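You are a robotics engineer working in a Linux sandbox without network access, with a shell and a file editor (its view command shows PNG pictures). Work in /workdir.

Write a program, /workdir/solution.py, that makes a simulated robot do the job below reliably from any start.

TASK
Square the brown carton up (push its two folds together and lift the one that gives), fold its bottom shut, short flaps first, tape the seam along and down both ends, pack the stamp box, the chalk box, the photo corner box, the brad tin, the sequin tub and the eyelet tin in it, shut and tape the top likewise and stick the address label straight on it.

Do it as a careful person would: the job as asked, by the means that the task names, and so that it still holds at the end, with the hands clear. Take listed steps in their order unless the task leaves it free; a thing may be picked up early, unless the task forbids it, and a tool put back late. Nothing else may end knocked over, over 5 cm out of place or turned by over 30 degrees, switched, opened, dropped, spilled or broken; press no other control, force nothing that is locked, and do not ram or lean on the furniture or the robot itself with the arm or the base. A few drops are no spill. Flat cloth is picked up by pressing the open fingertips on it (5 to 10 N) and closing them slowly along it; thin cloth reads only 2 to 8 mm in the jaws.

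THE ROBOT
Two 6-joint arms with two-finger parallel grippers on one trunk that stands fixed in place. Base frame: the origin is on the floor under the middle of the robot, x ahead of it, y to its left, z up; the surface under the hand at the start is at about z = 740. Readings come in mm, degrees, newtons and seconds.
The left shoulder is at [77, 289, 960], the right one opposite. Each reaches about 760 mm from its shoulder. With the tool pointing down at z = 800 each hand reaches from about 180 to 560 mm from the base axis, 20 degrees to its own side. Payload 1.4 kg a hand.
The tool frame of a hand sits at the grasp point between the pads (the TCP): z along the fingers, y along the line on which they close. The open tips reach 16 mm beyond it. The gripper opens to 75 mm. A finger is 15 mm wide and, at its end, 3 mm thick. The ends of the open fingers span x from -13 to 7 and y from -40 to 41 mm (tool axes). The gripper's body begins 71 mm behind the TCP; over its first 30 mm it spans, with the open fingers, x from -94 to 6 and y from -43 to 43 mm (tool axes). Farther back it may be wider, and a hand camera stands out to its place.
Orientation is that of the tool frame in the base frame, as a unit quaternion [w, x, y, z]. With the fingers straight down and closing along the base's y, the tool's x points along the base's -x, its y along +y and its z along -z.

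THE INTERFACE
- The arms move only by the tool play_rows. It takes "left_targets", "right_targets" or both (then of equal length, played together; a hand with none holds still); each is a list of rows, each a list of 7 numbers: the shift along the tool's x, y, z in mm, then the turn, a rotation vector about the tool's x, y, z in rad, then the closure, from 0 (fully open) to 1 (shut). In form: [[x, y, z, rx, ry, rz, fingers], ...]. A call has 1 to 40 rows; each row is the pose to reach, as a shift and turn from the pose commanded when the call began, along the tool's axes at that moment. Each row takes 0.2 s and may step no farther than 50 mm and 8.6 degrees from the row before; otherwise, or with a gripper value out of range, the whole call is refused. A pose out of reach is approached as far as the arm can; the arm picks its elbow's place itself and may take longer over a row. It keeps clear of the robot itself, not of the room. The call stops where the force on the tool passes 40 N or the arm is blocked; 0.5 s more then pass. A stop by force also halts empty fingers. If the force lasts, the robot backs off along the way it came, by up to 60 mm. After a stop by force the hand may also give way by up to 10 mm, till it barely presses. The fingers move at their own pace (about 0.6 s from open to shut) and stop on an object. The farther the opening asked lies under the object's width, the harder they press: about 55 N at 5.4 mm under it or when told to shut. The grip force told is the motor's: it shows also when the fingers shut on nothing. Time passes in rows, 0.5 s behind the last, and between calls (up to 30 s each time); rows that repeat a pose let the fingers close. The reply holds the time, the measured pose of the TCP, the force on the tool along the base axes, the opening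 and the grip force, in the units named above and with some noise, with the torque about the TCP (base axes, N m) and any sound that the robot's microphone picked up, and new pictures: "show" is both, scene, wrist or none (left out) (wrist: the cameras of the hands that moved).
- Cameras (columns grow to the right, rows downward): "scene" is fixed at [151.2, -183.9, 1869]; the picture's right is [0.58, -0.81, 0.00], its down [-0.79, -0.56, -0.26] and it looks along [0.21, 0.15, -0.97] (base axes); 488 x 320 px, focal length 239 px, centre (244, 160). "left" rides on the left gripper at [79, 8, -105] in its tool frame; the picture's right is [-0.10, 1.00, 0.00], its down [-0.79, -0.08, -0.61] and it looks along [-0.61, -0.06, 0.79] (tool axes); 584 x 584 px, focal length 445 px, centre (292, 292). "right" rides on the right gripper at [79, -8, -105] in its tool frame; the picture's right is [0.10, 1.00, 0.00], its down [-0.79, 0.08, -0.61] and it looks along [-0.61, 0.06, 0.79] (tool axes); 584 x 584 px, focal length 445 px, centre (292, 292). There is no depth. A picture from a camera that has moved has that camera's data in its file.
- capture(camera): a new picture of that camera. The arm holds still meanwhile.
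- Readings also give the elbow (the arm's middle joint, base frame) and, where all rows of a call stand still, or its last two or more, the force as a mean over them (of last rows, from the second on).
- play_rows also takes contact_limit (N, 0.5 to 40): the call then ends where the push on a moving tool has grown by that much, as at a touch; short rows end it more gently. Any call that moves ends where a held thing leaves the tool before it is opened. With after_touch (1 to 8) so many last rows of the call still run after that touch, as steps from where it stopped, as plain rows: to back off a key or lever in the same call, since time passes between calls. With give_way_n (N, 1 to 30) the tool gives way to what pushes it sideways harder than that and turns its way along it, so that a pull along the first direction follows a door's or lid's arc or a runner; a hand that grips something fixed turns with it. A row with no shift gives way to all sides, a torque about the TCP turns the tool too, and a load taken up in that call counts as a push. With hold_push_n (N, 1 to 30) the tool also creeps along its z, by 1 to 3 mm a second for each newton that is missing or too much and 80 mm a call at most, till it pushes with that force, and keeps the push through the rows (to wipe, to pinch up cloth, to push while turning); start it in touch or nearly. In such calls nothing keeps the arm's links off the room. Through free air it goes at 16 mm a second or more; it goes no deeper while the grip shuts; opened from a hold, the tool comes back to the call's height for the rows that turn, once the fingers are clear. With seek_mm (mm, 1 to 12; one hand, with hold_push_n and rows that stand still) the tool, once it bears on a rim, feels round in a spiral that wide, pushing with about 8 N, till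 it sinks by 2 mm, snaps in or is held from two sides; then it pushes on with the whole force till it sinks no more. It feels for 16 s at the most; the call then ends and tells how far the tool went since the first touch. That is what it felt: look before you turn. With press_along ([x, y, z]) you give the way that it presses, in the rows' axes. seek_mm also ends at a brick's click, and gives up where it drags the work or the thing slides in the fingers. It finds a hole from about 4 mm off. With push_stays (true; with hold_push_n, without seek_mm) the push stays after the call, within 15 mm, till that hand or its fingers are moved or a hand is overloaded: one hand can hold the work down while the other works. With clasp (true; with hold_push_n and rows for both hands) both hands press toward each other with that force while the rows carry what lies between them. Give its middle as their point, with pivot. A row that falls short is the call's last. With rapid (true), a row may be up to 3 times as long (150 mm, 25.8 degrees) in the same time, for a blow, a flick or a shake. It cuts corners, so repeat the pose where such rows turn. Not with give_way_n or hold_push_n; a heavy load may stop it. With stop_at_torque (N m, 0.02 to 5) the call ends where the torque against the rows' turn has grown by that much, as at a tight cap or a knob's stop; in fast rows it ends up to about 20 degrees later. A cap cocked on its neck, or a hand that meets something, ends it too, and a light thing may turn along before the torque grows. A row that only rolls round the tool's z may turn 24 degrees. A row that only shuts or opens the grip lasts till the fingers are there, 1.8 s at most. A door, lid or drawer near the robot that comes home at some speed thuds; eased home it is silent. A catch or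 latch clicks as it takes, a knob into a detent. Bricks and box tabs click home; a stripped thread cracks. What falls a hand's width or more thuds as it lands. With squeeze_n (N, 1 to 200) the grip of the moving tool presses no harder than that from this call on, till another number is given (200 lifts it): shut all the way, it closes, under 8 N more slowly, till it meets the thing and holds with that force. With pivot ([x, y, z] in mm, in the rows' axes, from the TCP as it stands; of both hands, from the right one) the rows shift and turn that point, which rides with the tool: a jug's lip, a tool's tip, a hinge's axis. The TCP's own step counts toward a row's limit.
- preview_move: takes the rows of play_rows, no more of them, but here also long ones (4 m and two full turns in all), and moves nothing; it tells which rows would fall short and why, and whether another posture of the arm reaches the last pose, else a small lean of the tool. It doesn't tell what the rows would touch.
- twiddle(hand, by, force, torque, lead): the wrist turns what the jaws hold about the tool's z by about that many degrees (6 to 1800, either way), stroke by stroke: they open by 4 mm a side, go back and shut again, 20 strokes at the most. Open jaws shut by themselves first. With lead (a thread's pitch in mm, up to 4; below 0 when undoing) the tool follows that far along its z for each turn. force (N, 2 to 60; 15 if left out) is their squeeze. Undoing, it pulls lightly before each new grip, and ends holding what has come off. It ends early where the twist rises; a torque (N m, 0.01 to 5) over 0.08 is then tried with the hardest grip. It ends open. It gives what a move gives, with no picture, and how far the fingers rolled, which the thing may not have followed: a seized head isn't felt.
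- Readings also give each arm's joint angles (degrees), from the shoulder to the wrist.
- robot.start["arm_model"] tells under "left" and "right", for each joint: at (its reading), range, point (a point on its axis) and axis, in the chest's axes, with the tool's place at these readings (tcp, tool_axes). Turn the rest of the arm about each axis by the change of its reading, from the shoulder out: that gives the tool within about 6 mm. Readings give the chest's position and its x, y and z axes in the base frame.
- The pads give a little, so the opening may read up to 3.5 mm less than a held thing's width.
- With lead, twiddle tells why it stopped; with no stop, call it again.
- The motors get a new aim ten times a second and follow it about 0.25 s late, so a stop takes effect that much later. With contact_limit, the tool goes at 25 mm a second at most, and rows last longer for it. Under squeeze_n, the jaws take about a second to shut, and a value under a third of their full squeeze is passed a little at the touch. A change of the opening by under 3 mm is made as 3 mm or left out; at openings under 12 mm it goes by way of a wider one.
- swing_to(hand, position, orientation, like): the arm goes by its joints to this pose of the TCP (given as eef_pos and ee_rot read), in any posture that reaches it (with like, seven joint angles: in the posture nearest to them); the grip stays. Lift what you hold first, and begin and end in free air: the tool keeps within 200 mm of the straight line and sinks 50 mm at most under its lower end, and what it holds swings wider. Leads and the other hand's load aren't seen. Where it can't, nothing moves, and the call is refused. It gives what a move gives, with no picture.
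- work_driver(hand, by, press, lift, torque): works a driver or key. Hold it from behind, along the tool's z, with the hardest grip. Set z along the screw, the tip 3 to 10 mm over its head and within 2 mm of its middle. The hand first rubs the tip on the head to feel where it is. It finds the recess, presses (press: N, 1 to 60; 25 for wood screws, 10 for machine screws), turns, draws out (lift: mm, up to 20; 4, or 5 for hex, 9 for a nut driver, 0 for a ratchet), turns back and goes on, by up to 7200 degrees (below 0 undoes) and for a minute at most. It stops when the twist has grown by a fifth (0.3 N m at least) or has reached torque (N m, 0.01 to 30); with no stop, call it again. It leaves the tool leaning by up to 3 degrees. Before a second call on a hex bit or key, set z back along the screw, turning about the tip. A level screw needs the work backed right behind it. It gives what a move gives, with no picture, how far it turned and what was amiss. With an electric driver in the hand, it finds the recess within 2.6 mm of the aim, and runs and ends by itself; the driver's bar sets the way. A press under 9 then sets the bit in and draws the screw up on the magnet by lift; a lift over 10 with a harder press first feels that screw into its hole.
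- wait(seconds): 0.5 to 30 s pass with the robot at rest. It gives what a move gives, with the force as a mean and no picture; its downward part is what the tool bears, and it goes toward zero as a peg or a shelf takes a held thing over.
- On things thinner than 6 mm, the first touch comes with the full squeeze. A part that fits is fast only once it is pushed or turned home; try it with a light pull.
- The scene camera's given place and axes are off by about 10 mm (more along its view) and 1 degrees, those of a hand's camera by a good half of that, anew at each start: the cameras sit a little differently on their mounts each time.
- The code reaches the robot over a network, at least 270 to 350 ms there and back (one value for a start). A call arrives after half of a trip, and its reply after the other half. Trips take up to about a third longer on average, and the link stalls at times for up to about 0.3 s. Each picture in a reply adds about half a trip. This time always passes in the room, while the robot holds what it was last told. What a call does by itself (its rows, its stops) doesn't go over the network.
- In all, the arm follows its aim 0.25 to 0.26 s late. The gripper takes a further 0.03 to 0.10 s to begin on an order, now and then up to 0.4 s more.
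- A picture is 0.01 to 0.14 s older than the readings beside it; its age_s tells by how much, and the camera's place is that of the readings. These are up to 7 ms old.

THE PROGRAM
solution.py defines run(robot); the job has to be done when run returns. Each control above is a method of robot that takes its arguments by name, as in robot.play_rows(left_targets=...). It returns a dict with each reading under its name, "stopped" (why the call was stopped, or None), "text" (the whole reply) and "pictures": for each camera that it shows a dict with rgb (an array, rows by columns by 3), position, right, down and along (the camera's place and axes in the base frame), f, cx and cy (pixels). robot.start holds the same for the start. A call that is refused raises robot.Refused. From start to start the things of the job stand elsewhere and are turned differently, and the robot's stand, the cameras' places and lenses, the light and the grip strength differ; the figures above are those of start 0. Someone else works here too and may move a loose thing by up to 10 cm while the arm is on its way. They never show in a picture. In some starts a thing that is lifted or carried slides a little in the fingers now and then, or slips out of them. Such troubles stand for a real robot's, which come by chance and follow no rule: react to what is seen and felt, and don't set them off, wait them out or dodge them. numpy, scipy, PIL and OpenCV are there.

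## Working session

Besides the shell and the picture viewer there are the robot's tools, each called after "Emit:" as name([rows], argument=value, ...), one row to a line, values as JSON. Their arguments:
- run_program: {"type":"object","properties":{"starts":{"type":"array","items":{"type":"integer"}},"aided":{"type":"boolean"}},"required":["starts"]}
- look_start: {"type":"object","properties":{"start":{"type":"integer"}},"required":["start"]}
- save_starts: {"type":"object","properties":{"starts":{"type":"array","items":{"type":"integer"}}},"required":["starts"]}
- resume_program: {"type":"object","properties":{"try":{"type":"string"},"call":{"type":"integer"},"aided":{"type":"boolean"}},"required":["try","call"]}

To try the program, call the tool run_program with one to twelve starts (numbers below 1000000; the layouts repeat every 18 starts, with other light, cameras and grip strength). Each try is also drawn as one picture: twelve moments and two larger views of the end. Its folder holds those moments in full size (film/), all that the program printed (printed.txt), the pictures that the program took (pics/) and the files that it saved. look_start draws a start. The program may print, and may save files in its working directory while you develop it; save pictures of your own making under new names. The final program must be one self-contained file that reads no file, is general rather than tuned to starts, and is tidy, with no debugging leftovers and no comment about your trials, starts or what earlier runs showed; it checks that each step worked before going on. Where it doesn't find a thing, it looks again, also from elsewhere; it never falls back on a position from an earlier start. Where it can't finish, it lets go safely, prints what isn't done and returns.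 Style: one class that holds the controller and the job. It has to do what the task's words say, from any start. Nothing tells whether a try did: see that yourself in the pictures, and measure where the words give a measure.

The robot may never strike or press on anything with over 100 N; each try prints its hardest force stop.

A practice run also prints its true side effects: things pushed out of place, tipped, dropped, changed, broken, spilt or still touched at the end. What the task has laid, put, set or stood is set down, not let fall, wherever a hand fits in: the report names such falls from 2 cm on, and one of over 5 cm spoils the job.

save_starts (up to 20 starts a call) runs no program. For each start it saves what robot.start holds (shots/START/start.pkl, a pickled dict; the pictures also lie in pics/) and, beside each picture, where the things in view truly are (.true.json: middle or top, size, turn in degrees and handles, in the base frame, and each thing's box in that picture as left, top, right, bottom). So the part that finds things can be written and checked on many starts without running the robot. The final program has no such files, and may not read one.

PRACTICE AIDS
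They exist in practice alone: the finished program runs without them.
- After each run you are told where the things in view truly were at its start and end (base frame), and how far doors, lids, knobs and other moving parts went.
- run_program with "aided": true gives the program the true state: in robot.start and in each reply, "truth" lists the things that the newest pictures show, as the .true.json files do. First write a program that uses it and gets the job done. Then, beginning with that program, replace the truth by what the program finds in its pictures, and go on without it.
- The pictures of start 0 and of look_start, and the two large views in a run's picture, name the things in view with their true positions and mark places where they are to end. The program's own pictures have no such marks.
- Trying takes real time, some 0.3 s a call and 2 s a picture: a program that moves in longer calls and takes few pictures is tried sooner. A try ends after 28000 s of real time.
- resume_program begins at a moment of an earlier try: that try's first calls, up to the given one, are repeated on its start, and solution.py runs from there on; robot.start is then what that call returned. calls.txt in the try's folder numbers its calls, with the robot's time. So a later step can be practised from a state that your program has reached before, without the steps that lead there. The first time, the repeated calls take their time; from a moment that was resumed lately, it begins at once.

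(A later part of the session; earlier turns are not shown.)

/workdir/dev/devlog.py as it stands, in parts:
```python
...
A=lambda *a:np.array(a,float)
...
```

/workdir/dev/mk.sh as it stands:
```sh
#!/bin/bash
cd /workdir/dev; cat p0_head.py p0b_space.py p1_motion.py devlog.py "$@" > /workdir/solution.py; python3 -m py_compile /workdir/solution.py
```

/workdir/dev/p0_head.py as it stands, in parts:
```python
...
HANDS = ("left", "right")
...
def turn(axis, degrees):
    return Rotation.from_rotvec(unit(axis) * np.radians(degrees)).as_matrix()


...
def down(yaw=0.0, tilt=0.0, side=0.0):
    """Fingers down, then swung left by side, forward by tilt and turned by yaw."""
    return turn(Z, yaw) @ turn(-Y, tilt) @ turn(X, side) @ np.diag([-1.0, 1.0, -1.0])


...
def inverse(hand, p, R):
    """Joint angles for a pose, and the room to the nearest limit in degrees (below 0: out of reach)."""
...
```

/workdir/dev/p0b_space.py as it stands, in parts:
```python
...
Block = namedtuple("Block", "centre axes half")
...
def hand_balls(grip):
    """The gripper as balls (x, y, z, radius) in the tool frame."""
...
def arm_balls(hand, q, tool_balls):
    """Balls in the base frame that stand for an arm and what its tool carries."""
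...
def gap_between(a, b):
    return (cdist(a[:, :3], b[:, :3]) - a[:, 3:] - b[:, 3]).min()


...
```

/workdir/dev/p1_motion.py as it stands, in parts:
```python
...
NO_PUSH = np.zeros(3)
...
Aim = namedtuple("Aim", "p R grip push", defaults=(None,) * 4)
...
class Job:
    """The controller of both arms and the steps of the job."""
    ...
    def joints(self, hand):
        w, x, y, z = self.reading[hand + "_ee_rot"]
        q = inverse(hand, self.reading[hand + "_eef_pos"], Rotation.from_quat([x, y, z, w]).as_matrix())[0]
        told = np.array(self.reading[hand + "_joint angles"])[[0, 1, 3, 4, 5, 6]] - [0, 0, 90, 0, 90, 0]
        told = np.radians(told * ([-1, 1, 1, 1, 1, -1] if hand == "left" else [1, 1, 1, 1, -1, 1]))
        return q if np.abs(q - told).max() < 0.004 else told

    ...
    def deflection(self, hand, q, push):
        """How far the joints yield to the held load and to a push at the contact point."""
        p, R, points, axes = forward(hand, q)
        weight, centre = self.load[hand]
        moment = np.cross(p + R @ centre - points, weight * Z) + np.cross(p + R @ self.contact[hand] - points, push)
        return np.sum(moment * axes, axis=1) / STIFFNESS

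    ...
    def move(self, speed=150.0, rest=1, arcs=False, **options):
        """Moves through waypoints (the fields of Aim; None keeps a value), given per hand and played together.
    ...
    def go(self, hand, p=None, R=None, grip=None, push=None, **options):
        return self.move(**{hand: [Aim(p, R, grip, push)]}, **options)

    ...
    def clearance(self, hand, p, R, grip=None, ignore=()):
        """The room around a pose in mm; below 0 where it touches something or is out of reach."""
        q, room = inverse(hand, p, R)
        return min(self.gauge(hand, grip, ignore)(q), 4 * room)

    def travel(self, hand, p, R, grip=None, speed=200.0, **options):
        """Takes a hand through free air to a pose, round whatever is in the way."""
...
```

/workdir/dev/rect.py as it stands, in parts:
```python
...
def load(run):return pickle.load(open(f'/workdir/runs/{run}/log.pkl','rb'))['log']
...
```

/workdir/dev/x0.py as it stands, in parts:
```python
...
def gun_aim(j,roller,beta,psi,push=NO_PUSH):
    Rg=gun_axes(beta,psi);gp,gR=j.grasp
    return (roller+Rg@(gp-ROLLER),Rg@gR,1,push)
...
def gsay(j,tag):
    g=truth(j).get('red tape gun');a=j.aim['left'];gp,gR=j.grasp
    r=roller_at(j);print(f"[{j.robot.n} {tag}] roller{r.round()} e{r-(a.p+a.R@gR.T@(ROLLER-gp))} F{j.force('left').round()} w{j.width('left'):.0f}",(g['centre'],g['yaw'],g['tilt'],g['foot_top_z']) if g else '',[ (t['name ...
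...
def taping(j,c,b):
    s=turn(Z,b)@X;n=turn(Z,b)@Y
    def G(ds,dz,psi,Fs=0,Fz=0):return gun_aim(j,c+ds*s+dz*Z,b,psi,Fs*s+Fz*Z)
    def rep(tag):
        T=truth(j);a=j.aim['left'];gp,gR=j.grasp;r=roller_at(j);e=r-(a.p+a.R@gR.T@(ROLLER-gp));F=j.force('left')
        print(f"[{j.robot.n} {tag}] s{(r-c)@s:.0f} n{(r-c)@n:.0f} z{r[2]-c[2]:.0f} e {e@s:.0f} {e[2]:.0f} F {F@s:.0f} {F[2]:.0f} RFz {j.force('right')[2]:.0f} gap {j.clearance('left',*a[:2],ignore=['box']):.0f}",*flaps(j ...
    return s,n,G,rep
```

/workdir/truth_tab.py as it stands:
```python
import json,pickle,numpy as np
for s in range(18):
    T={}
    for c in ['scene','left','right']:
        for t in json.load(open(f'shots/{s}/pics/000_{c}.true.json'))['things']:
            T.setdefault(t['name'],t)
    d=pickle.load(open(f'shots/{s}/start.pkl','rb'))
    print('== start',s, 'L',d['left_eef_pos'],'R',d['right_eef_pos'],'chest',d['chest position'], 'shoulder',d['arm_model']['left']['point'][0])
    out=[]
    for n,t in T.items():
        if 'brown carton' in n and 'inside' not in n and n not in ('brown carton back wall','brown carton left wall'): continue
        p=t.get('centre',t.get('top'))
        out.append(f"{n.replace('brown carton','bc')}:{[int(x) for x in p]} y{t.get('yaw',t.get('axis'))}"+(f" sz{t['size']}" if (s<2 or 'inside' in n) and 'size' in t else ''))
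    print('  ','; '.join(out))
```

View /workdir/v/a.png

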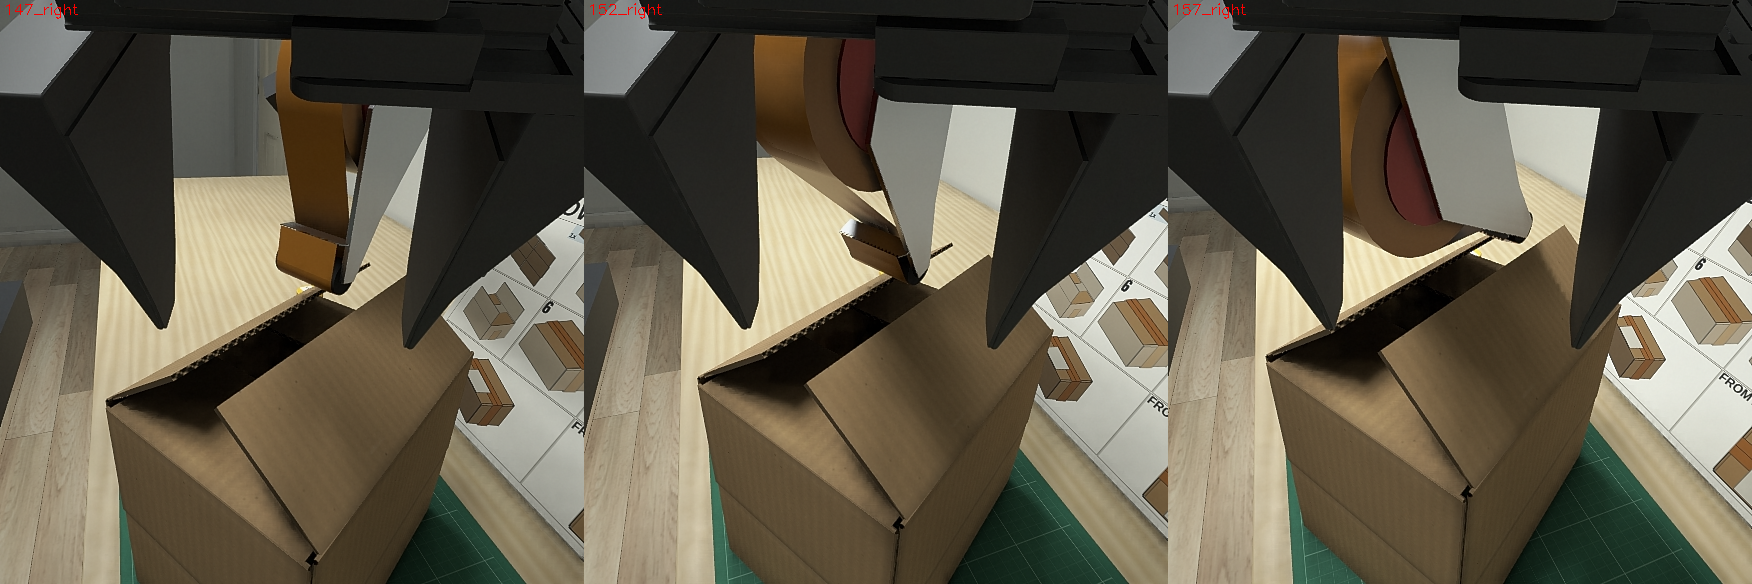

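```bash
cd /workdir; ls runs/059_start10/film | tr '\n' ' '; cut -c1-40 runs/059_start10/calls.txt | tail -17 | tr '\n' ';'; python3 - <<'E'
import cv2,glob,numpy as np
F=sorted(glob.glob('/workdir/runs/059_start10/pics/1*_scene.png'));print(F)
L=[cv2.resize(cv2.imread(f)[80:170,185:305],None,fx=4,fy=4,interpolation=cv2.INTER_CUBIC) for f in F[:6]]
cv2.imwrite('v/a.png',np.vstack([np.hstack(L[:3]),np.hstack(L[3:6])]))
E
```

```text
00_337s.png 01_350s.png 02_354s.png 03_357s.png 04_365s.png 05_368s.png 06_368s.png 07_371s.png 08_380s.png 09_383s.png 10_386s.png 11_387s.png 94 338.4 s play_rows;95 340.5 s play_rows;96 345.8 s play_rows;97 350.5 s play_rows;98 353.7 s play_rows;99 357.1 s play_rows;100 357.6 s capture;101 360.2 s play_rows;102 365.0 s play_rows;103 368.2 s play_rows;104 371.4 s play_rows;105 371.9 s capture;106 375.3 s play_rows;107 380.0 s play_rows;108 383.3 s play_rows;109 386.5 s play_rows;110 387.0 s capture;['/workdir/runs/059_start10/pics/144_scene.png', '/workdir/runs/059_start10/pics/145_scene.png', '/workdir/runs/059_start10/pics/146_scene.png', '/workdir/runs/059_start10/pics/149_scene.png', '/workdir/runs/059_start10/pics/150_scene.png', '/workdir/runs/059_start10/pics/151_scene.png', '/workdir/runs/059_start10/pics/154_scene.png', '/workdir/runs/059_start10/pics/155_scene.png', '/workdir/runs/059_start10/pics/156_scene.png']
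```

View /workdir/v/a.png

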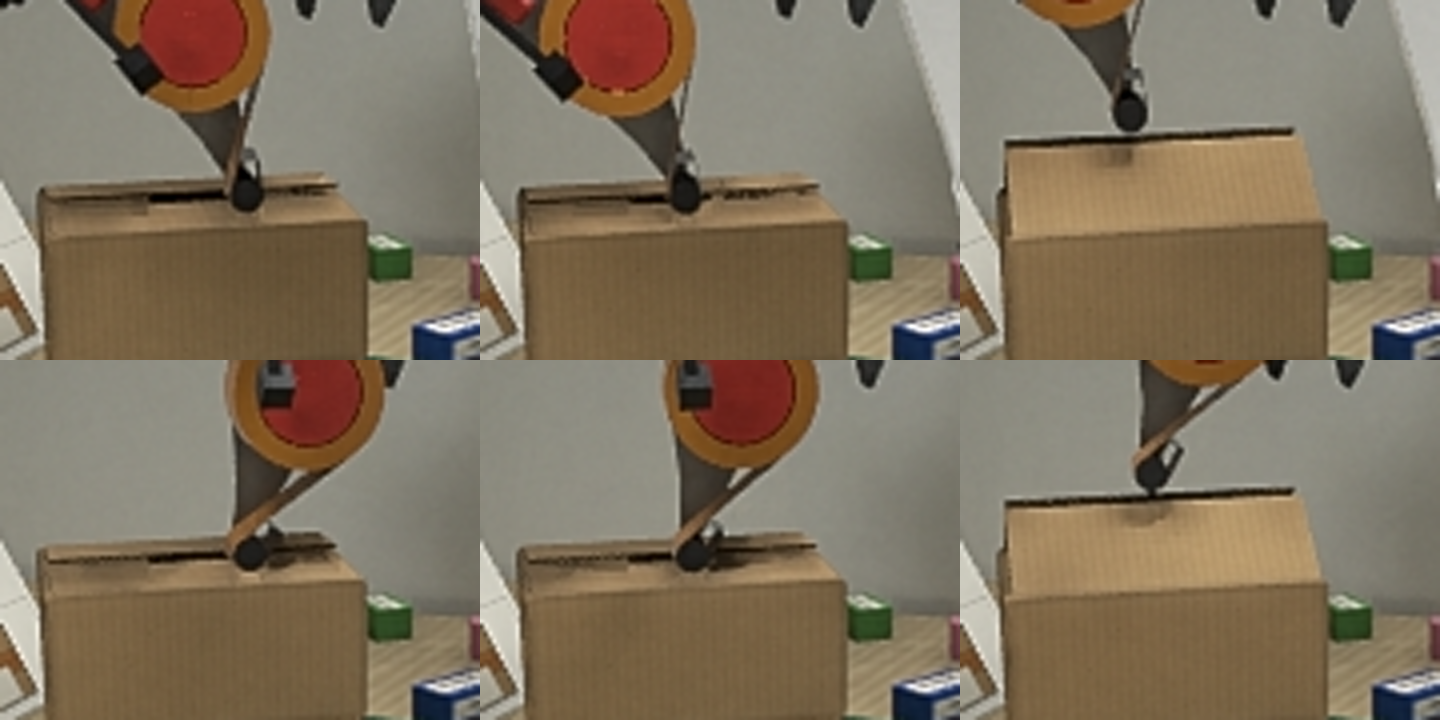

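```bash
cd /workdir; cat > dev/e22.py <<'E'
def experiment(j):
    j.move(right=[(None,None,None,NO_PUSH)]);j.go('right',j.aim['right'].p+60*Z)
    j.travel('right',A(420,-350,950),down(0,30),0)
    for p0,b,PS in((A(410,149,766),8,(-135,-110,-80,-55)),(A(320,-40,765),95,(-135,-100,-60))):
      s=turn(Z,b)@X
      for psi in PS:
        try:
            j.travel('left',*gun_aim(j,p0+30*Z,b,psi)[:3],speed=150)
            j.move(left=[gun_aim(j,p0+5*Z,b,psi),gun_aim(j,p0,b,psi,-10*Z)],speed=40,rest=6)
            j.move(left=[gun_aim(j,p0+40*s,b,psi,-10*Z)],speed=30,rest=2,show='scene');gsay(j,f'roll{psi}')
            j.move(left=[gun_aim(j,p0+40*s,b,psi),gun_aim(j,p0+40*s+30*Z,b,psi)],speed=40,rest=2,show='scene');gsay(j,'lift')
        except Trouble as e:print(psi,e)
E
dev/mk.sh x0.py e22.py
```

```text
(no output)
```

Emit:
resume_program(try="051_start10", call=44, aided=true)

```text
start 10: the program ran to its end; ended at 174 s after 24 calls; force stops 0; side effects: swap gun is still touched; picture: runs/060_start10/film.png
truly, at the start (base frame, mm): brown carton middle [425.0, 120.0, 743.0], turned -90.0 degrees; stamp box middle [292.0, -210.0, 756.0], turned -115.0 degrees; brown carton inside top [380.0, 120.0, 825.0], turned -90.0 degrees; chalk box middle [455.0, -221.0, 752.0], turned 52.0 degrees; photo corner box middle [447.0, -447.0, 757.0], turned -46.0 degrees; brad tin middle [598.0, -246.0, 752.0], turned -57.0 degrees; sequin tub middle [318.0, -399.0, 759.0], turned -71.0 degrees; eyelet tin middle [584.0, 459.0, 755.0], turned -74.0 degrees; address label middle [545.0, -358.0, 815.0], turned -90.0 degrees; brown carton left bottom flap middle [338.0, 150.0, 750.0], turned to 0.0 degrees (shut 90.0, open 0.0); brown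 carton front bottom flap middle [334.0, 120.0, 743.0], turned to 0.0 degrees (shut 90.0, open 0.0); brown carton left wall middle [425.0, 150.0, 750.0], turned to 2.0 degrees (shut 90.0, open 0.0); brown carton back bottom flap middle [334.0, -40.0, 753.0], turned to 0.0 degrees (shut 90.0, open 0.0); brown carton back wall middle [425.0, -40.0, 753.0], turned to 178.0 degrees (shut 90.0, open 0.0); brown carton left top flap middle [512.0, 150.0, 750.0], turned to 0.0 degrees (shut 90.0, open 0.0); brown carton front top flap middle [516.0, 120.0, 743.0], turned to 0.0 degrees (shut 90.0, open 0.0)
truly, at the end (base frame, mm): brown carton middle [423.0, 119.0, 743.0], turned -85.0 degrees; stamp box middle [292.0, -210.0, 756.0], turned -115.0 degrees; brown carton inside top [379.0, 115.0, 825.0], turned -85.0 degrees; chalk box middle [455.0, -221.0, 752.0], turned 52.0 degrees; photo corner box middle [447.0, -447.0, 757.0], turned -46.0 degrees; brad tin middle [598.0, -246.0, 752.0], turned -57.0 degrees; sequin tub middle [318.0, -399.0, 759.0], turned -71.0 degrees; eyelet tin middle [591.0, 476.0, 755.0], turned -81.0 degrees; address label middle [545.0, -358.0, 815.0], turned -90.0 degrees; red tape gun middle [326.0, -110.0, 878.0], turned 93.0 degrees; brown carton back bottom flap middle [347.0, -49.0, 752.0], turned to 0.5 degrees (shut 90.0, open 0.0); label feeder middle [571.0, -358.0, 777.0], turned -90.0 degrees; brown carton back wall middle [438.0, -40.0, 753.0], turned to 178.0 degrees (shut 90.0, open 0.0); brown carton right top flap middle [528.0, -62.0, 746.0], turned to 0.1 degrees (shut 90.0, open 0.0); brown carton back top flap middle [529.0, -32.0, 753.0], turned to 0.3 degrees (shut 90.0, open 0.0); brown carton front bottom flap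 middle [332.0, 110.0, 743.0], turned to 0.1 degrees (shut 90.0, open 0.0)
truly, parts that move: brown carton left bottom flap turns from 90 (shut) to 0 (open) degrees: 0 at the start, 0 to 0 on the way, 0 at the end; brown carton front bottom flap turns from 90 (shut) to 0 (open) degrees: 0 at the start, 0 to 0.1 on the way, 0.1 at the end; brown carton left wall turns from 90 (shut) to 0 (open) degrees: 2 at the start, 2 to 2 on the way, 2 at the end; brown carton back bottom flap turns from 90 (shut) to 0 (open) degrees: 0 at the start, 0 to 0.5 on the way, 0.5 at the end; brown carton back wall turns from 90 (shut) to 0 (open) degrees: 178 at the start, 178 to 178 on the way, 178 at the end; brown carton left top flap turns from 90 (shut) to 0 (open) degrees: 0 at the start, 0 to 0.3 on the way, 0.3 at the end; brown carton front top flap turns from 90 (shut) to 0 (open) degrees: 0 at the start, 0 to 0 on the way, 0 at the end; brown carton right top flap turns from 90 (shut) to 0 (open) degrees: 0.1 at the start, 0.1 to 0.1 on the way, 0.1 at the end
state 0.0 /workdir/runs/054_start10/states.pkl
[6 roll-135] roller[444. 156. 762.] e[-5.7  1.4 -3.5] F[-12.  -2.   6.] w22 ([501.0, 164.0, 898.0], -175.0, 90, [747.0, 1049.0]) []
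[7 lift] roller[447. 156. 787.] e[-2.4  1.3 -9.5] F[ -0.  -0. -10.] w22 ([504.0, 164.0, 920.0], -174.0, 90, [767.0, 1072.0]) []
[10 roll-110] roller[436. 153. 766.] e[-13.9  -1.3  -0.3] F[-9. -1.  8.] w22 ([437.0, 154.0, 914.0], -175.0, 90, [748.0, 1079.0]) []
[11 lift] roller[455. 155. 789.] e[ 5.4  0.6 -6.9] F[ -0.  -1. -10.] w22 ([445.0, 155.0, 935.0], -175.0, 90, [770.0, 1101.0]) []
[14 roll-80] roller[448. 152. 765.] e[-2.  -3.  -0.9] F[-6. -1.  8.] w22 ([372.0, 143.0, 894.0], 8.0, 90, [732.0, 1056.0]) []
[15 lift] roller[449. 154. 797.] e[-0.3 -0.8  1. ] F[ -0.  -1. -11.] w22 ([369.0, 145.0, 922.0], 8.0, 90, [760.0, 1085.0]) []
-55 the left hand cannot reach [266. 117. 950.]
-135 the left hand cannot reach [321.  86. 942.]
[19 roll-100] roller[317. -13. 770.] e[  0.3 -12.6   4.5] F[ 0. -7.  1.] w22 ([316.0, -31.0, 914.0], -81.0, 91, [751.0, 1078.0]) []
[20 lift] roller[315.  -1. 794.] e[-1.4 -0.9 -1. ] F[ -1.  -0. -10.] w22 ([315.0, -25.0, 935.0], -84.0, 91, [773.0, 1096.0]) []
[23 roll-60] roller[317.  -3. 768.] e[ 0.8 -2.9  2.5] F[  1. -10.   3.] w22 ([325.0, -112.0, 858.0], 92.0, 90, [695.0, 1022.0]) []
[24 lift] roller[318.   1. 790.] e[ 1.5  0.9 -5. ] F[ -0.  -2. -10.] w22 ([326.0, -110.0, 878.0], 93.0, 90, [714.0, 1041.0]) []
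```

```bash
cd /workdir; python3 - <<'E'
import cv2,glob,numpy as np
F=sorted(glob.glob('/workdir/runs/060_start10/pics/*_scene.png'))[1:];print(len(F))
L=[cv2.resize(cv2.imread(f)[130:230,160:320],None,fx=2.2,fy=2.2,interpolation=cv2.INTER_CUBIC) for f in F[:10]]
cv2.imwrite('v/a.png',np.vstack([np.hstack(L[0::2]),np.hstack(L[1::2])]))
E
```

```text
10
```

View /workdir/v/a.png

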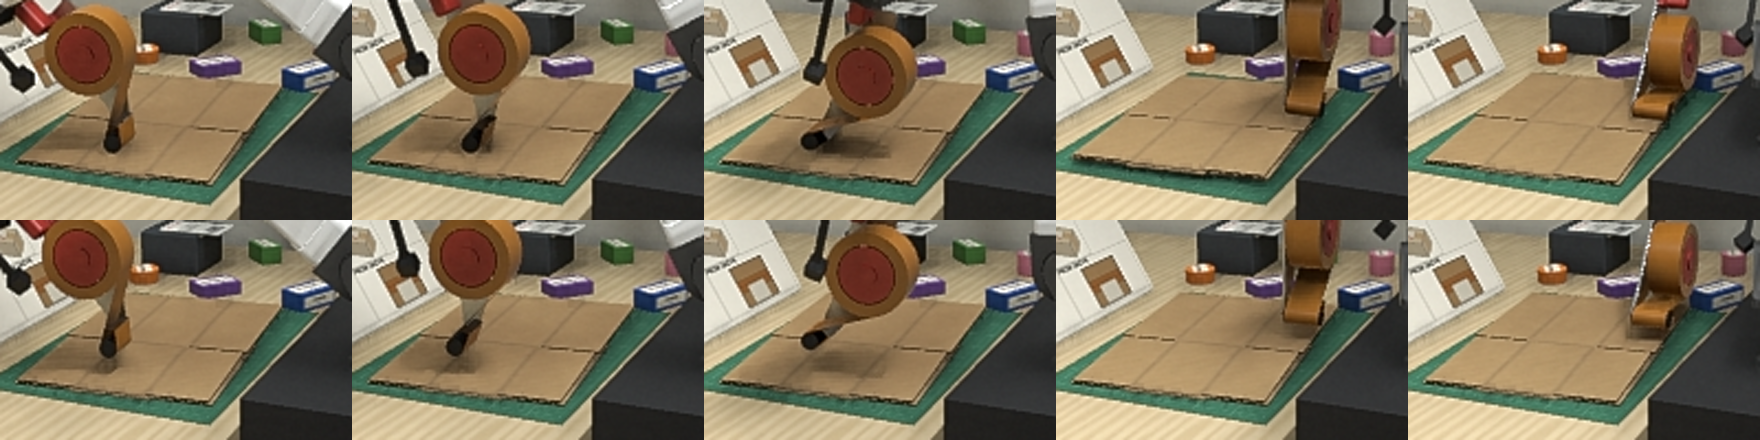

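```bash
cd /workdir/dev; cat > lib.py <<'E'
import pickle,glob
src=''.join(open('/workdir/dev/'+f).read() for f in('p0_head.py','p0b_space.py','p1_motion.py','devlog.py','x0.py'))
exec(src)
class FakeRobot:
    def __init__(s,start):s.start=start
def state(run,idx=-1):
    d=glob.glob(f'/workdir/runs/{run}*')[0]
    log=pickle.load(open(d+'/log.pkl','rb'))['log'];S=pickle.load(open(d+'/states.pkl','rb'))
    r=dict(log[0][2])
    for l in (log[:idx+1] if idx>=0 else log):r.update(l[2])
    j=Job(FakeRobot(r));k=(round(r['time'],1),)+tuple(np.round(r['left_eef_pos']))+tuple(np.round(r['right_eef_pos']))
    j.__dict__.update(pickle.loads(S[k]));j.aim={h:Aim(*a) for h,a in j.aim.items()};j.blocks={h:Block(*a) for h,a in j.blocks.items()}
    return j
E
cat > t1.py <<'E'
exec(open('lib.py').read())
for run,idx in(('057',5),('057',6),('057',7),('058',3),('054',22)):
    j=state(run,idx)
    for nm,Q in(('cmd',j.command),('meas',{h:j.joints(h) for h in HANDS}),('cmdL measR',{'left':j.command['left'],'right':j.joints('right')})):
        B={h:arm_balls(h,Q[h],hand_balls(j.aim[h].grip)) for h in HANDS}
        D=cdist(B['left'][:,:3],B['right'][:,:3])-B['left'][:,3:]-B['right'][:,3];i=np.unravel_index(D.argmin(),D.shape)
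        print(run,idx,nm,round(D.min()),i,len(B['left']),B['left'][i[0]].round(),B['right'][i[1]].round())
E
python3 t1.py
```

```text
057 5 cmd 24 (np.int64(0), np.int64(42)) 49 [ 295.  -28. 1161.    6.] [ 336.  -69. 1130.   35.]
057 5 meas 54 (np.int64(7), np.int64(43)) 49 [ 280.  -41. 1098.    6.] [ 351.  -55. 1160.   35.]
057 5 cmdL measR 19 (np.int64(0), np.int64(42)) 49 [ 295.  -28. 1161.    6.] [ 321.  -80. 1175.   35.]
057 6 cmd 31 (np.int64(0), np.int64(41)) 49 [ 294.  -26. 1180.    6.] [ 309.  -91. 1151.   35.]
057 6 meas 40 (np.int64(7), np.int64(42)) 49 [ 280.  -41. 1117.    6.] [ 321.  -80. 1175.   35.]
057 6 cmdL measR 19 (np.int64(0), np.int64(42)) 49 [ 294.  -26. 1180.    6.] [ 321.  -80. 1175.   35.]
057 7 cmd 30 (np.int64(7), np.int64(41)) 49 [ 267.  -44. 1184.    6.] [ 309.  -91. 1151.   35.]
057 7 meas 38 (np.int64(7), np.int64(41)) 49 [ 247.  -60. 1141.    6.] [ 292. -104. 1190.   35.]
057 7 cmdL measR 24 (np.int64(0), np.int64(41)) 49 [ 266.  -45. 1184.    6.] [ 292. -104. 1190.   35.]
058 3 cmd 30 (np.int64(0), np.int64(40)) 49 [ 265.  -46. 1184.    6.] [ 282. -114. 1172.   35.]
058 3 meas 38 (np.int64(7), np.int64(41)) 49 [ 247.  -60. 1142.    6.] [ 293. -104. 1189.   35.]
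058 3 cmdL measR 24 (np.int64(0), np.int64(41)) 49 [ 265.  -46. 1184.    6.] [ 293. -104. 1189.   35.]
054 22 cmd -32 (np.int64(17), np.int64(17)) 49 [355. -40. 990.  18.] [352. -39. 991.  18.]
054 22 meas -5 (np.int64(17), np.int64(11)) 49 [349. -36. 943.  18.] [364. -25. 962.  13.]
054 22 cmdL measR -30 (np.int64(17), np.int64(17)) 49 [355. -40. 990.  18.] [354. -34. 989.  18.]
```

```bash
cd /workdir/dev; cat > t1.py <<'E'
exec(open('lib.py').read())
j=state('057',3)
c,b=A(415,66,926),34
s,n,G,rep=taping(j,c,b)
RB=arm_balls('right',j.command['right'],hand_balls(.3))
for psi in(-30,-45,-55,-65,-75,-86):
  for dz in(-60,-30):
    a=G(-126,dz,psi,8);q,room=inverse('left',*a[:2]);qc=q+j.deflection('left',q,8*s)
    print(psi,dz,round(room),round(j.clearance('left',*a[:2],ignore=['box'])),round(gap_between(arm_balls('left',qc,hand_balls(1)),RB)),np.degrees(q))
E
python3 t1.py
```

```text
-30 -60 7 -51 108 [-95.8  26.3  54.5 -80.8  39.8  60. ]
-30 -30 16 -51 99 [-95.8  18.7  53.8 -72.5  39.8  60. ]
-45 -60 22 -23 102 [-90.7   8.7  57.1 -65.8  34.7  45. ]
-45 -30 31 -23 90 [-90.7   2.3  54.4 -56.7  34.7  45. ]
-55 -60 27 2 98 [-85.5  -1.7  57.6 -55.8  29.5  35. ]
-55 -30 31 2 72 [-85.5  -7.1  53.8 -46.7  29.5  35. ]
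-65 -60 28 31 60 [-78.6 -10.4  57.3 -46.9  22.6  25. ]
-65 -30 32 31 39 [-78.6 -14.6  52.6 -38.   22.6  25. ]
-75 -60 29 46 25 [-70.  -16.6  56.4 -39.8  14.   15. ]
-75 -30 34 31 14 [-70.  -19.8  51.1 -31.3  14.   15. ]
-86 -60 30 24 8 [-59.  -20.2  55.2 -35.    3.    4. ]
-86 -30 35 17 12 [-59.  -22.6  49.5 -26.9   3.    4. ]
```

```bash
cd /workdir; cat > dev/e20.py <<'E'
def experiment(j):
    c,b=A(415,66,926),34
    s,n,G,rep=taping(j,c,b)
    j.move(left=[G(-150,-60,-58)],speed=60)
    for F in(4,10):
        j.move(left=[G(-130,-60,-58),G(-122,-60,-58,F)],right=[(None,None,None,-12*Z-F/3*s)],speed=30,rest=5,show='scene');rep('wall')
        j.move(left=[G(-122,-25,-58,F)],speed=30,rest=2,show='scene');rep('up')
        j.move(left=[G(-124,-25,-58,0),G(-150,-15,-58)],right=[(None,None,None,-12*Z)],speed=30,rest=2,show='scene');rep('away')
        j.move(left=[G(-150,-60,-58)],speed=60)
E
dev/mk.sh x0.py e20.py
```

```text
(no output)
```

Emit:
resume_program(try="057_start10", call=97, aided=true)

```text
start 10: the program ran to its end; ended at 346 s after 0 calls; force stops 0; side effects: swap carton back bottom is still touched; swap carton front bottom is still touched; swap gun is still touched; swap gun does not stay where it was left; picture: runs/061_start10/film.png
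truly, at the start (base frame, mm): brown carton middle [425.0, 120.0, 743.0], turned -90.0 degrees; stamp box middle [292.0, -210.0, 756.0], turned -115.0 degrees; brown carton inside top [380.0, 120.0, 825.0], turned -90.0 degrees; chalk box middle [455.0, -221.0, 752.0], turned 52.0 degrees; photo corner box middle [447.0, -447.0, 757.0], turned -46.0 degrees; brad tin middle [598.0, -246.0, 752.0], turned -57.0 degrees; sequin tub middle [318.0, -399.0, 759.0], turned -71.0 degrees; eyelet tin middle [584.0, 459.0, 755.0], turned -74.0 degrees; address label middle [545.0, -358.0, 815.0], turned -90.0 degrees; brown carton left bottom flap middle [338.0, 150.0, 750.0], turned to 0.0 degrees (shut 90.0, open 0.0); brown carton front bottom flap middle [334.0, 120.0, 743.0], turned to 0.0 degrees (shut 90.0, open 0.0); brown carton left wall middle [425.0, 150.0, 750.0], turned to 2.0 degrees (shut 90.0, open 0.0); brown carton back bottom flap middle [334.0, -40.0, 753.0], turned to 0.0 degrees (shut 90.0, open 0.0); brown carton back wall middle [425.0, -40.0, 753.0], turned to 178.0 degrees (shut 90.0, open 0.0); brown carton left top flap middle [512.0, 150.0, 750.0], turned to 0.0 degrees (shut 90.0, open 0.0); brown carton front top flap middle [516.0, 120.0, 743.0], turned to 0.0 degrees (shut 90.0, open 0.0)
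truly, at the end (base frame, mm): brown carton middle [368.0, 133.0, 873.0], turned -146.0 degrees; stamp box middle [292.0, -210.0, 756.0], turned -115.0 degrees; brown carton inside top [413.0, 64.0, 918.0], turned -146.0 degrees; photo corner box middle [447.0, -447.0, 757.0], turned -46.0 degrees; sequin tub middle [318.0, -399.0, 759.0], turned -71.0 degrees; eyelet tin middle [592.0, 478.0, 755.0], turned -83.0 degrees; brown carton back bottom flap middle [431.0, 27.0, 923.0], turned to 90.3 degrees (shut 90.0, open 0.0); brown carton front bottom flap middle [391.0, 99.0, 923.0], turned to 90.3 degrees (shut 90.0, open 0.0); red tape gun middle [217.0, -53.0, 990.0], turned 43.0 degrees; brown carton left wall middle [504.0, 124.0, 873.0], turned to 87.6 degrees (shut 90.0, open 0.0); brown carton back wall middle [453.0, -7.0, 873.0], turned to 92.4 degrees (shut 90.0, open 0.0); brown carton right wall middle [318.0, 1.0, 873.0], turned to 87.6 degrees (shut 90.0, open 0.0); brown carton left top flap middle [503.0, 124.0, 785.0], turned to 1.0 degrees (shut 90.0, open 0.0); brown carton front top flap middle [369.0, 132.0, 782.0], turned to 1.6 degrees (shut 90.0, open 0.0); carton leaflet middle [744.0, 40.0, 873.0], turned -90.0 degrees
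truly, parts that move: brown carton left bottom flap turns from 90 (shut) to 0 (open) degrees: 0 at the start, 0 to 0 on the way, 0 at the end; brown carton front bottom flap turns from 90 (shut) to 0 (open) degrees: 0 at the start, 0 to 90.3 on the way, 90.3 at the end; brown carton left wall turns from 90 (shut) to 0 (open) degrees: 2 at the start, 2 to 89.8 on the way, 87.6 at the end; brown carton back bottom flap turns from 90 (shut) to 0 (open) degrees: 0 at the start, 0 to 90.3 on the way, 90.3 at the end; brown carton back wall turns from 90 (shut) to 0 (open) degrees: 178 at the start, 90.2 to 178 on the way, 92.4 at the end; brown carton left top flap turns from 90 (shut) to 0 (open) degrees: 0 at the start, 0 to 1 on the way, 1 at the end; brown carton front top flap turns from 90 (shut) to 0 (open) degrees: 0 at the start, 0 to 1.6 on the way, 1.6 at the end; brown carton right bottom flap turns from 90 (shut) to 0 (open) degrees: 87.4 at the start, 87.4 to 90.1 on the way, 90.1 at the end
state 1.0 /workdir/runs/057_start10/states.pkl
Traceback (most recent call last):
  File "solution.py", line 466, in run
  File "solution.py", line 618, in experiment
  File "solution.py", line 378, in move
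  File "solution.py", line 290, in play
<run_path>.Trouble: the left hand cannot reach [ 189.  -99. 1032.]
```

```bash
cd /workdir; sed -i 's/-58/-66/g; s/G(-150,/G(-143,/g' dev/e20.py; dev/mk.sh x0.py e20.py
```

```text
(no output)
```

Emit:
resume_program(try="057_start10", call=97, aided=true)

```text
start 10: the program ran to its end; ended at 371 s after 9 calls; force stops 0; side effects: swap carton back bottom is still touched; swap carton front bottom is still touched; swap gun is still touched; swap gun does not stay where it was left; picture: runs/062_start10/film.png
truly, at the start (base frame, mm): brown carton middle [425.0, 120.0, 743.0], turned -90.0 degrees; stamp box middle [292.0, -210.0, 756.0], turned -115.0 degrees; brown carton inside top [380.0, 120.0, 825.0], turned -90.0 degrees; chalk box middle [455.0, -221.0, 752.0], turned 52.0 degrees; photo corner box middle [447.0, -447.0, 757.0], turned -46.0 degrees; brad tin middle [598.0, -246.0, 752.0], turned -57.0 degrees; sequin tub middle [318.0, -399.0, 759.0], turned -71.0 degrees; eyelet tin middle [584.0, 459.0, 755.0], turned -74.0 degrees; address label middle [545.0, -358.0, 815.0], turned -90.0 degrees; brown carton left bottom flap middle [338.0, 150.0, 750.0], turned to 0.0 degrees (shut 90.0, open 0.0); brown carton front bottom flap middle [334.0, 120.0, 743.0], turned to 0.0 degrees (shut 90.0, open 0.0); brown carton left wall middle [425.0, 150.0, 750.0], turned to 2.0 degrees (shut 90.0, open 0.0); brown carton back bottom flap middle [334.0, -40.0, 753.0], turned to 0.0 degrees (shut 90.0, open 0.0); brown carton back wall middle [425.0, -40.0, 753.0], turned to 178.0 degrees (shut 90.0, open 0.0); brown carton left top flap middle [512.0, 150.0, 750.0], turned to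 0.0 degrees (shut 90.0, open 0.0); brown carton front top flap middle [516.0, 120.0, 743.0], turned to 0.0 degrees (shut 90.0, open 0.0)
truly, at the end (base frame, mm): brown carton middle [420.0, 170.0, 873.0], turned -152.0 degrees; stamp box middle [292.0, -210.0, 756.0], turned -115.0 degrees; brown carton inside top [459.0, 99.0, 918.0], turned -152.0 degrees; chalk box middle [455.0, -221.0, 752.0], turned 52.0 degrees; sequin tub middle [318.0, -399.0, 759.0], turned -71.0 degrees; eyelet tin middle [592.0, 478.0, 755.0], turned -83.0 degrees; address label middle [545.0, -358.0, 815.0], turned -90.0 degrees; brown carton back bottom flap middle [473.0, 59.0, 924.0], turned to 89.2 degrees (shut 90.0, open 0.0); brown carton front bottom flap middle [440.0, 135.0, 923.0], turned to 90.3 degrees (shut 90.0, open 0.0); red tape gun middle [213.0, -70.0, 971.0], turned 30.0 degrees; brown carton back wall middle [492.0, 23.0, 873.0], turned to 92.4 degrees (shut 90.0, open 0.0); brown carton front top flap middle [421.0, 170.0, 782.0], turned to 0.7 degrees (shut 90.0, open 0.0); brown carton right top flap middle [358.0, 44.0, 785.0], turned to 0.0 degrees (shut 90.0, open 0.0); brown carton left top flap middle [554.0, 149.0, 786.0], turned to 1.0 degrees (shut 90.0, open 0.0); carton leaflet middle [744.0, 40.0, 873.0], turned -90.0 degrees
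truly, parts that move: brown carton left bottom flap turns from 90 (shut) to 0 (open) degrees: 0 at the start, 0 to 0 on the way, 0 at the end; brown carton front bottom flap turns from 90 (shut) to 0 (open) degrees: 0 at the start, 0 to 90.3 on the way, 90.3 at the end; brown carton left wall turns from 90 (shut) to 0 (open) degrees: 2 at the start, 2 to 89.8 on the way, 87.9 at the end; brown carton back bottom flap turns from 90 (shut) to 0 (open) degrees: 0 at the start, 0 to 90.3 on the way, 89.2 at the end; brown carton back wall turns from 90 (shut) to 0 (open) degrees: 178 at the start, 90.2 to 178 on the way, 92.4 at the end; brown carton left top flap turns from 90 (shut) to 0 (open) degrees: 0 at the start, 0 to 1 on the way, 1 at the end; brown carton front top flap turns from 90 (shut) to 0 (open) degrees: 0 at the start, 0 to 1.7 on the way, 0.7 at the end; brown carton right bottom flap turns from 90 (shut) to 0 (open) degrees: 87.4 at the start, 87.4 to 90.1 on the way, 90 at the end
state 0.0 /workdir/runs/061_start10/states.pkl
[2 wall] s-129 n-4 z-58 e -7 2 F -9 -4 RFz 18 gap 35 90.1 90.3 90.3 [369.0, 133.0, 873.0] -146.0 90 []
  TEXT 3 heard: rip
[3 up] s-128 n-3 z-26 e -6 -1 F -7 -11 RFz 18 gap 38 90.1 90.3 90.3 [369.0, 133.0, 873.0] -146.0 90 []
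[4 away] s-143 n-0 z-16 e -0 -1 F 5 -8 RFz 16 gap 20 90.1 90.3 90.3 [369.0, 133.0, 873.0] -146.0 90 []
  TEXT 5 heard: snap
  TEXT 6 stopped in row 12 (right hand): the arm was blocked (hand on something outside); the commanded pose is now the measured one
[6 wall] s-119 n5 z-64 e -0 0 F -13 -5 RFz 14 gap 33 89.7 88.9 88.3 [375.0, 138.0, 873.0] -146.0 90 []
  TEXT 7 heard: rip
[7 up] s-68 n27 z-11 e 54 14 F -4 -11 RFz 1 gap 38 89.6 78.0 74.8 [420.0, 173.0, 873.0] -150.0 90 []
[8 away] s-136 n-2 z-11 e 7 4 F 5 -8 RFz 11 gap 20 89.8 90.1 88.8 [420.0, 171.0, 873.0] -152.0 90 []
```

```bash
cd /workdir; cat > dev/sc.py <<'E'
import cv2,glob,numpy as np,sys
# sc.py run x0 x1 y0 y1 [first last]: crops of the scene pictures
run=sys.argv[1];x0,x1,y0,y1=map(int,sys.argv[2:6]);F=sorted(glob.glob(f'/workdir/runs/{run}*/pics/*_scene.png'))
if len(sys.argv)>6:F=[F[int(i)] for i in sys.argv[6:]]
k=400/(x1-x0);L=[]
for f in F:
    c=cv2.resize(cv2.imread(f)[y0:y1,x0:x1],None,fx=k,fy=k,interpolation=cv2.INTER_CUBIC);cv2.putText(c,f.split('/')[-1][:3],(3,14),0,0.5,(0,0,255),1);L.append(c)
n=3 if len(L)in(3,5,6,9) else 4
while len(L)%n:L.append(L[0]*0)
cv2.imwrite('/workdir/v/a.png',np.vstack([np.hstack(L[i:i+n]) for i in range(0,len(L),n)]))
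E
ls runs/062_start10/pics runs/062_start10/film| tr '\n' ' '; python3 dev/sc.py 062 220 330 90 190 -6 -5 -4 -3 -2 -1
```

```text
runs/062_start10/film: 00_337s.png 01_346s.png 02_346s.png 03_351s.png 04_354s.png 05_356s.png 06_356s.png 07_362s.png 08_365s.png 09_368s.png 10_368s.png 11_371s.png  runs/062_start10/pics: 144_scene.json 144_scene.png 146_scene.json 146_scene.png 147_scene.json 147_scene.png 148_scene.json 148_scene.png 150_scene.json 150_scene.png 151_scene.json 151_scene.png 152_scene.json 152_scene.png 
```

View /workdir/v/a.png

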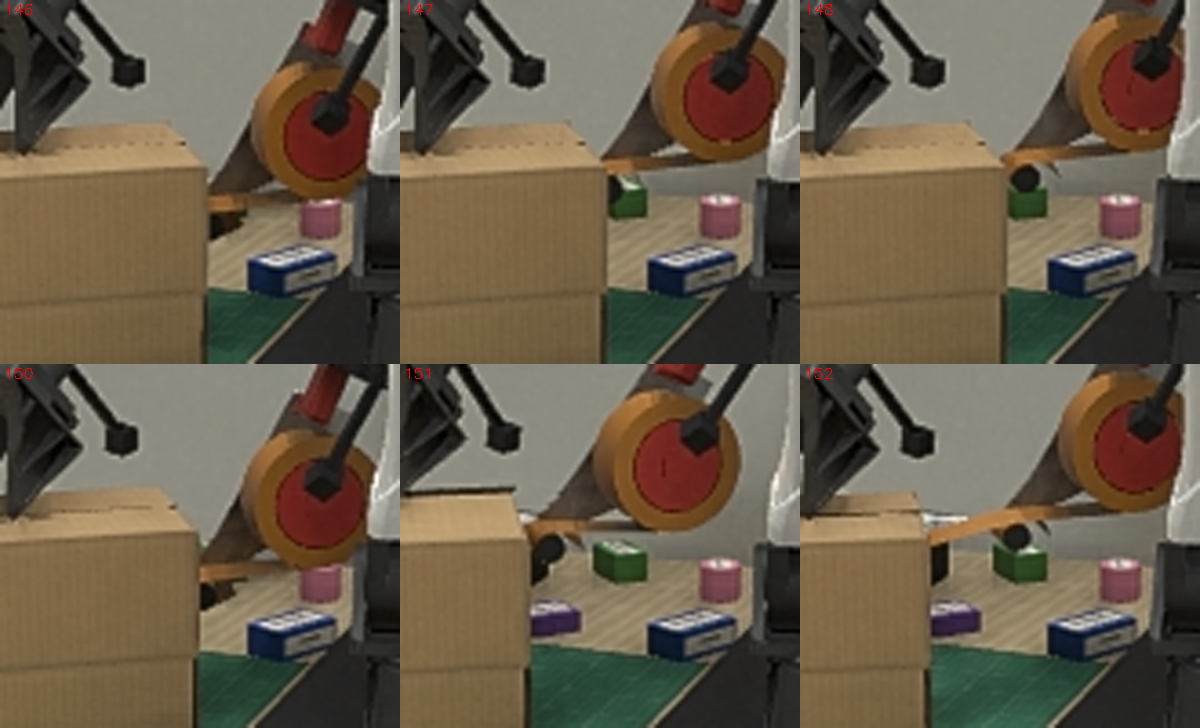

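```bash
cd /workdir/dev; cat k3.py; ls /workdir/*.py; python3 /workdir/truth_tab.py 2>/dev/null || python3 truth_tab.py
```

```text
exec(open('/workdir/solution.py').read())
class J:grasp=(A(25,0,-9),down(180))
gp,gR=J.grasp;gunb=np.vstack([hand_balls(0.7),np.c_[(GUN_BALLS[:,:3]-gp)@gR,GUN_BALLS[:,3]]])
def gunpath(c,b,top):
    s=turn(Z,b)@X
    return [gun_aim(J,A(*c,top+dz)+ds*s,b,psi) for ds,dz,psi in[(-150,-55,-80),(-126,-55,-80),(-126,0,-80),(-70,12,-100),(0,12,-115),(114,12,-140),(126,-55,-145),(145,-60,-120)]]
def ev(c,b,top):
    s=turn(Z,b)@X;n=turn(Z,b)@Y;G=[]
    for a in gunpath(c,b,top):
        q,r=inverse('left',*a[:2]);G.append((r,arm_balls('left',q,gunb)))
    room=min(g[0] for g in G);rb=min(gap_to_blocks(g[1],ROBOT_BLOCKS) for g in G)
    best=(-99,)
    for d in(0,20,35,50):
        for t in(20,35,50,65):
            for ds in(20,50,80):
                R=down(b+d,t);q,r=inverse('right',tip(A(*c,top)+ds*s,R),R);B=arm_balls('right',q,hand_balls(0))
                g=min(gap_between(B,x[1]) for x in G[:4]);best=max(best,(round(min(r*3,g)),d,t,ds,round(r),round(g)))
    b2=(-99,)
    for d in(40,60,90):
        for t in(35,50,65):
            for ds in(-50,0,50):
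                R=down(b+d,t);q,r=inverse('right',tip(A(*c,top)+ds*s-58*n,R),R);B=arm_balls('right',q,hand_balls(1))
                g=min(gap_between(B,x[1]) for x in G[3:]);b2=max(b2,(round(min(r*3,g)),d,t,ds,round(r),round(g)))
    return [round(g[0]) for g in G],round(rb),best,b2
if __name__=='__main__':
  for b in(0,15,30,45,60):
    for c in((340,0),(420,0),(420,-60),(420,60)):
        for top in(928,850):print(b,c,top,*ev(c,b,top))
/workdir/solution.py
/workdir/truth_tab.py
python3.13: can't open file '/workdir/dev/truth_tab.py': [Errno 2] No such file or directory
```

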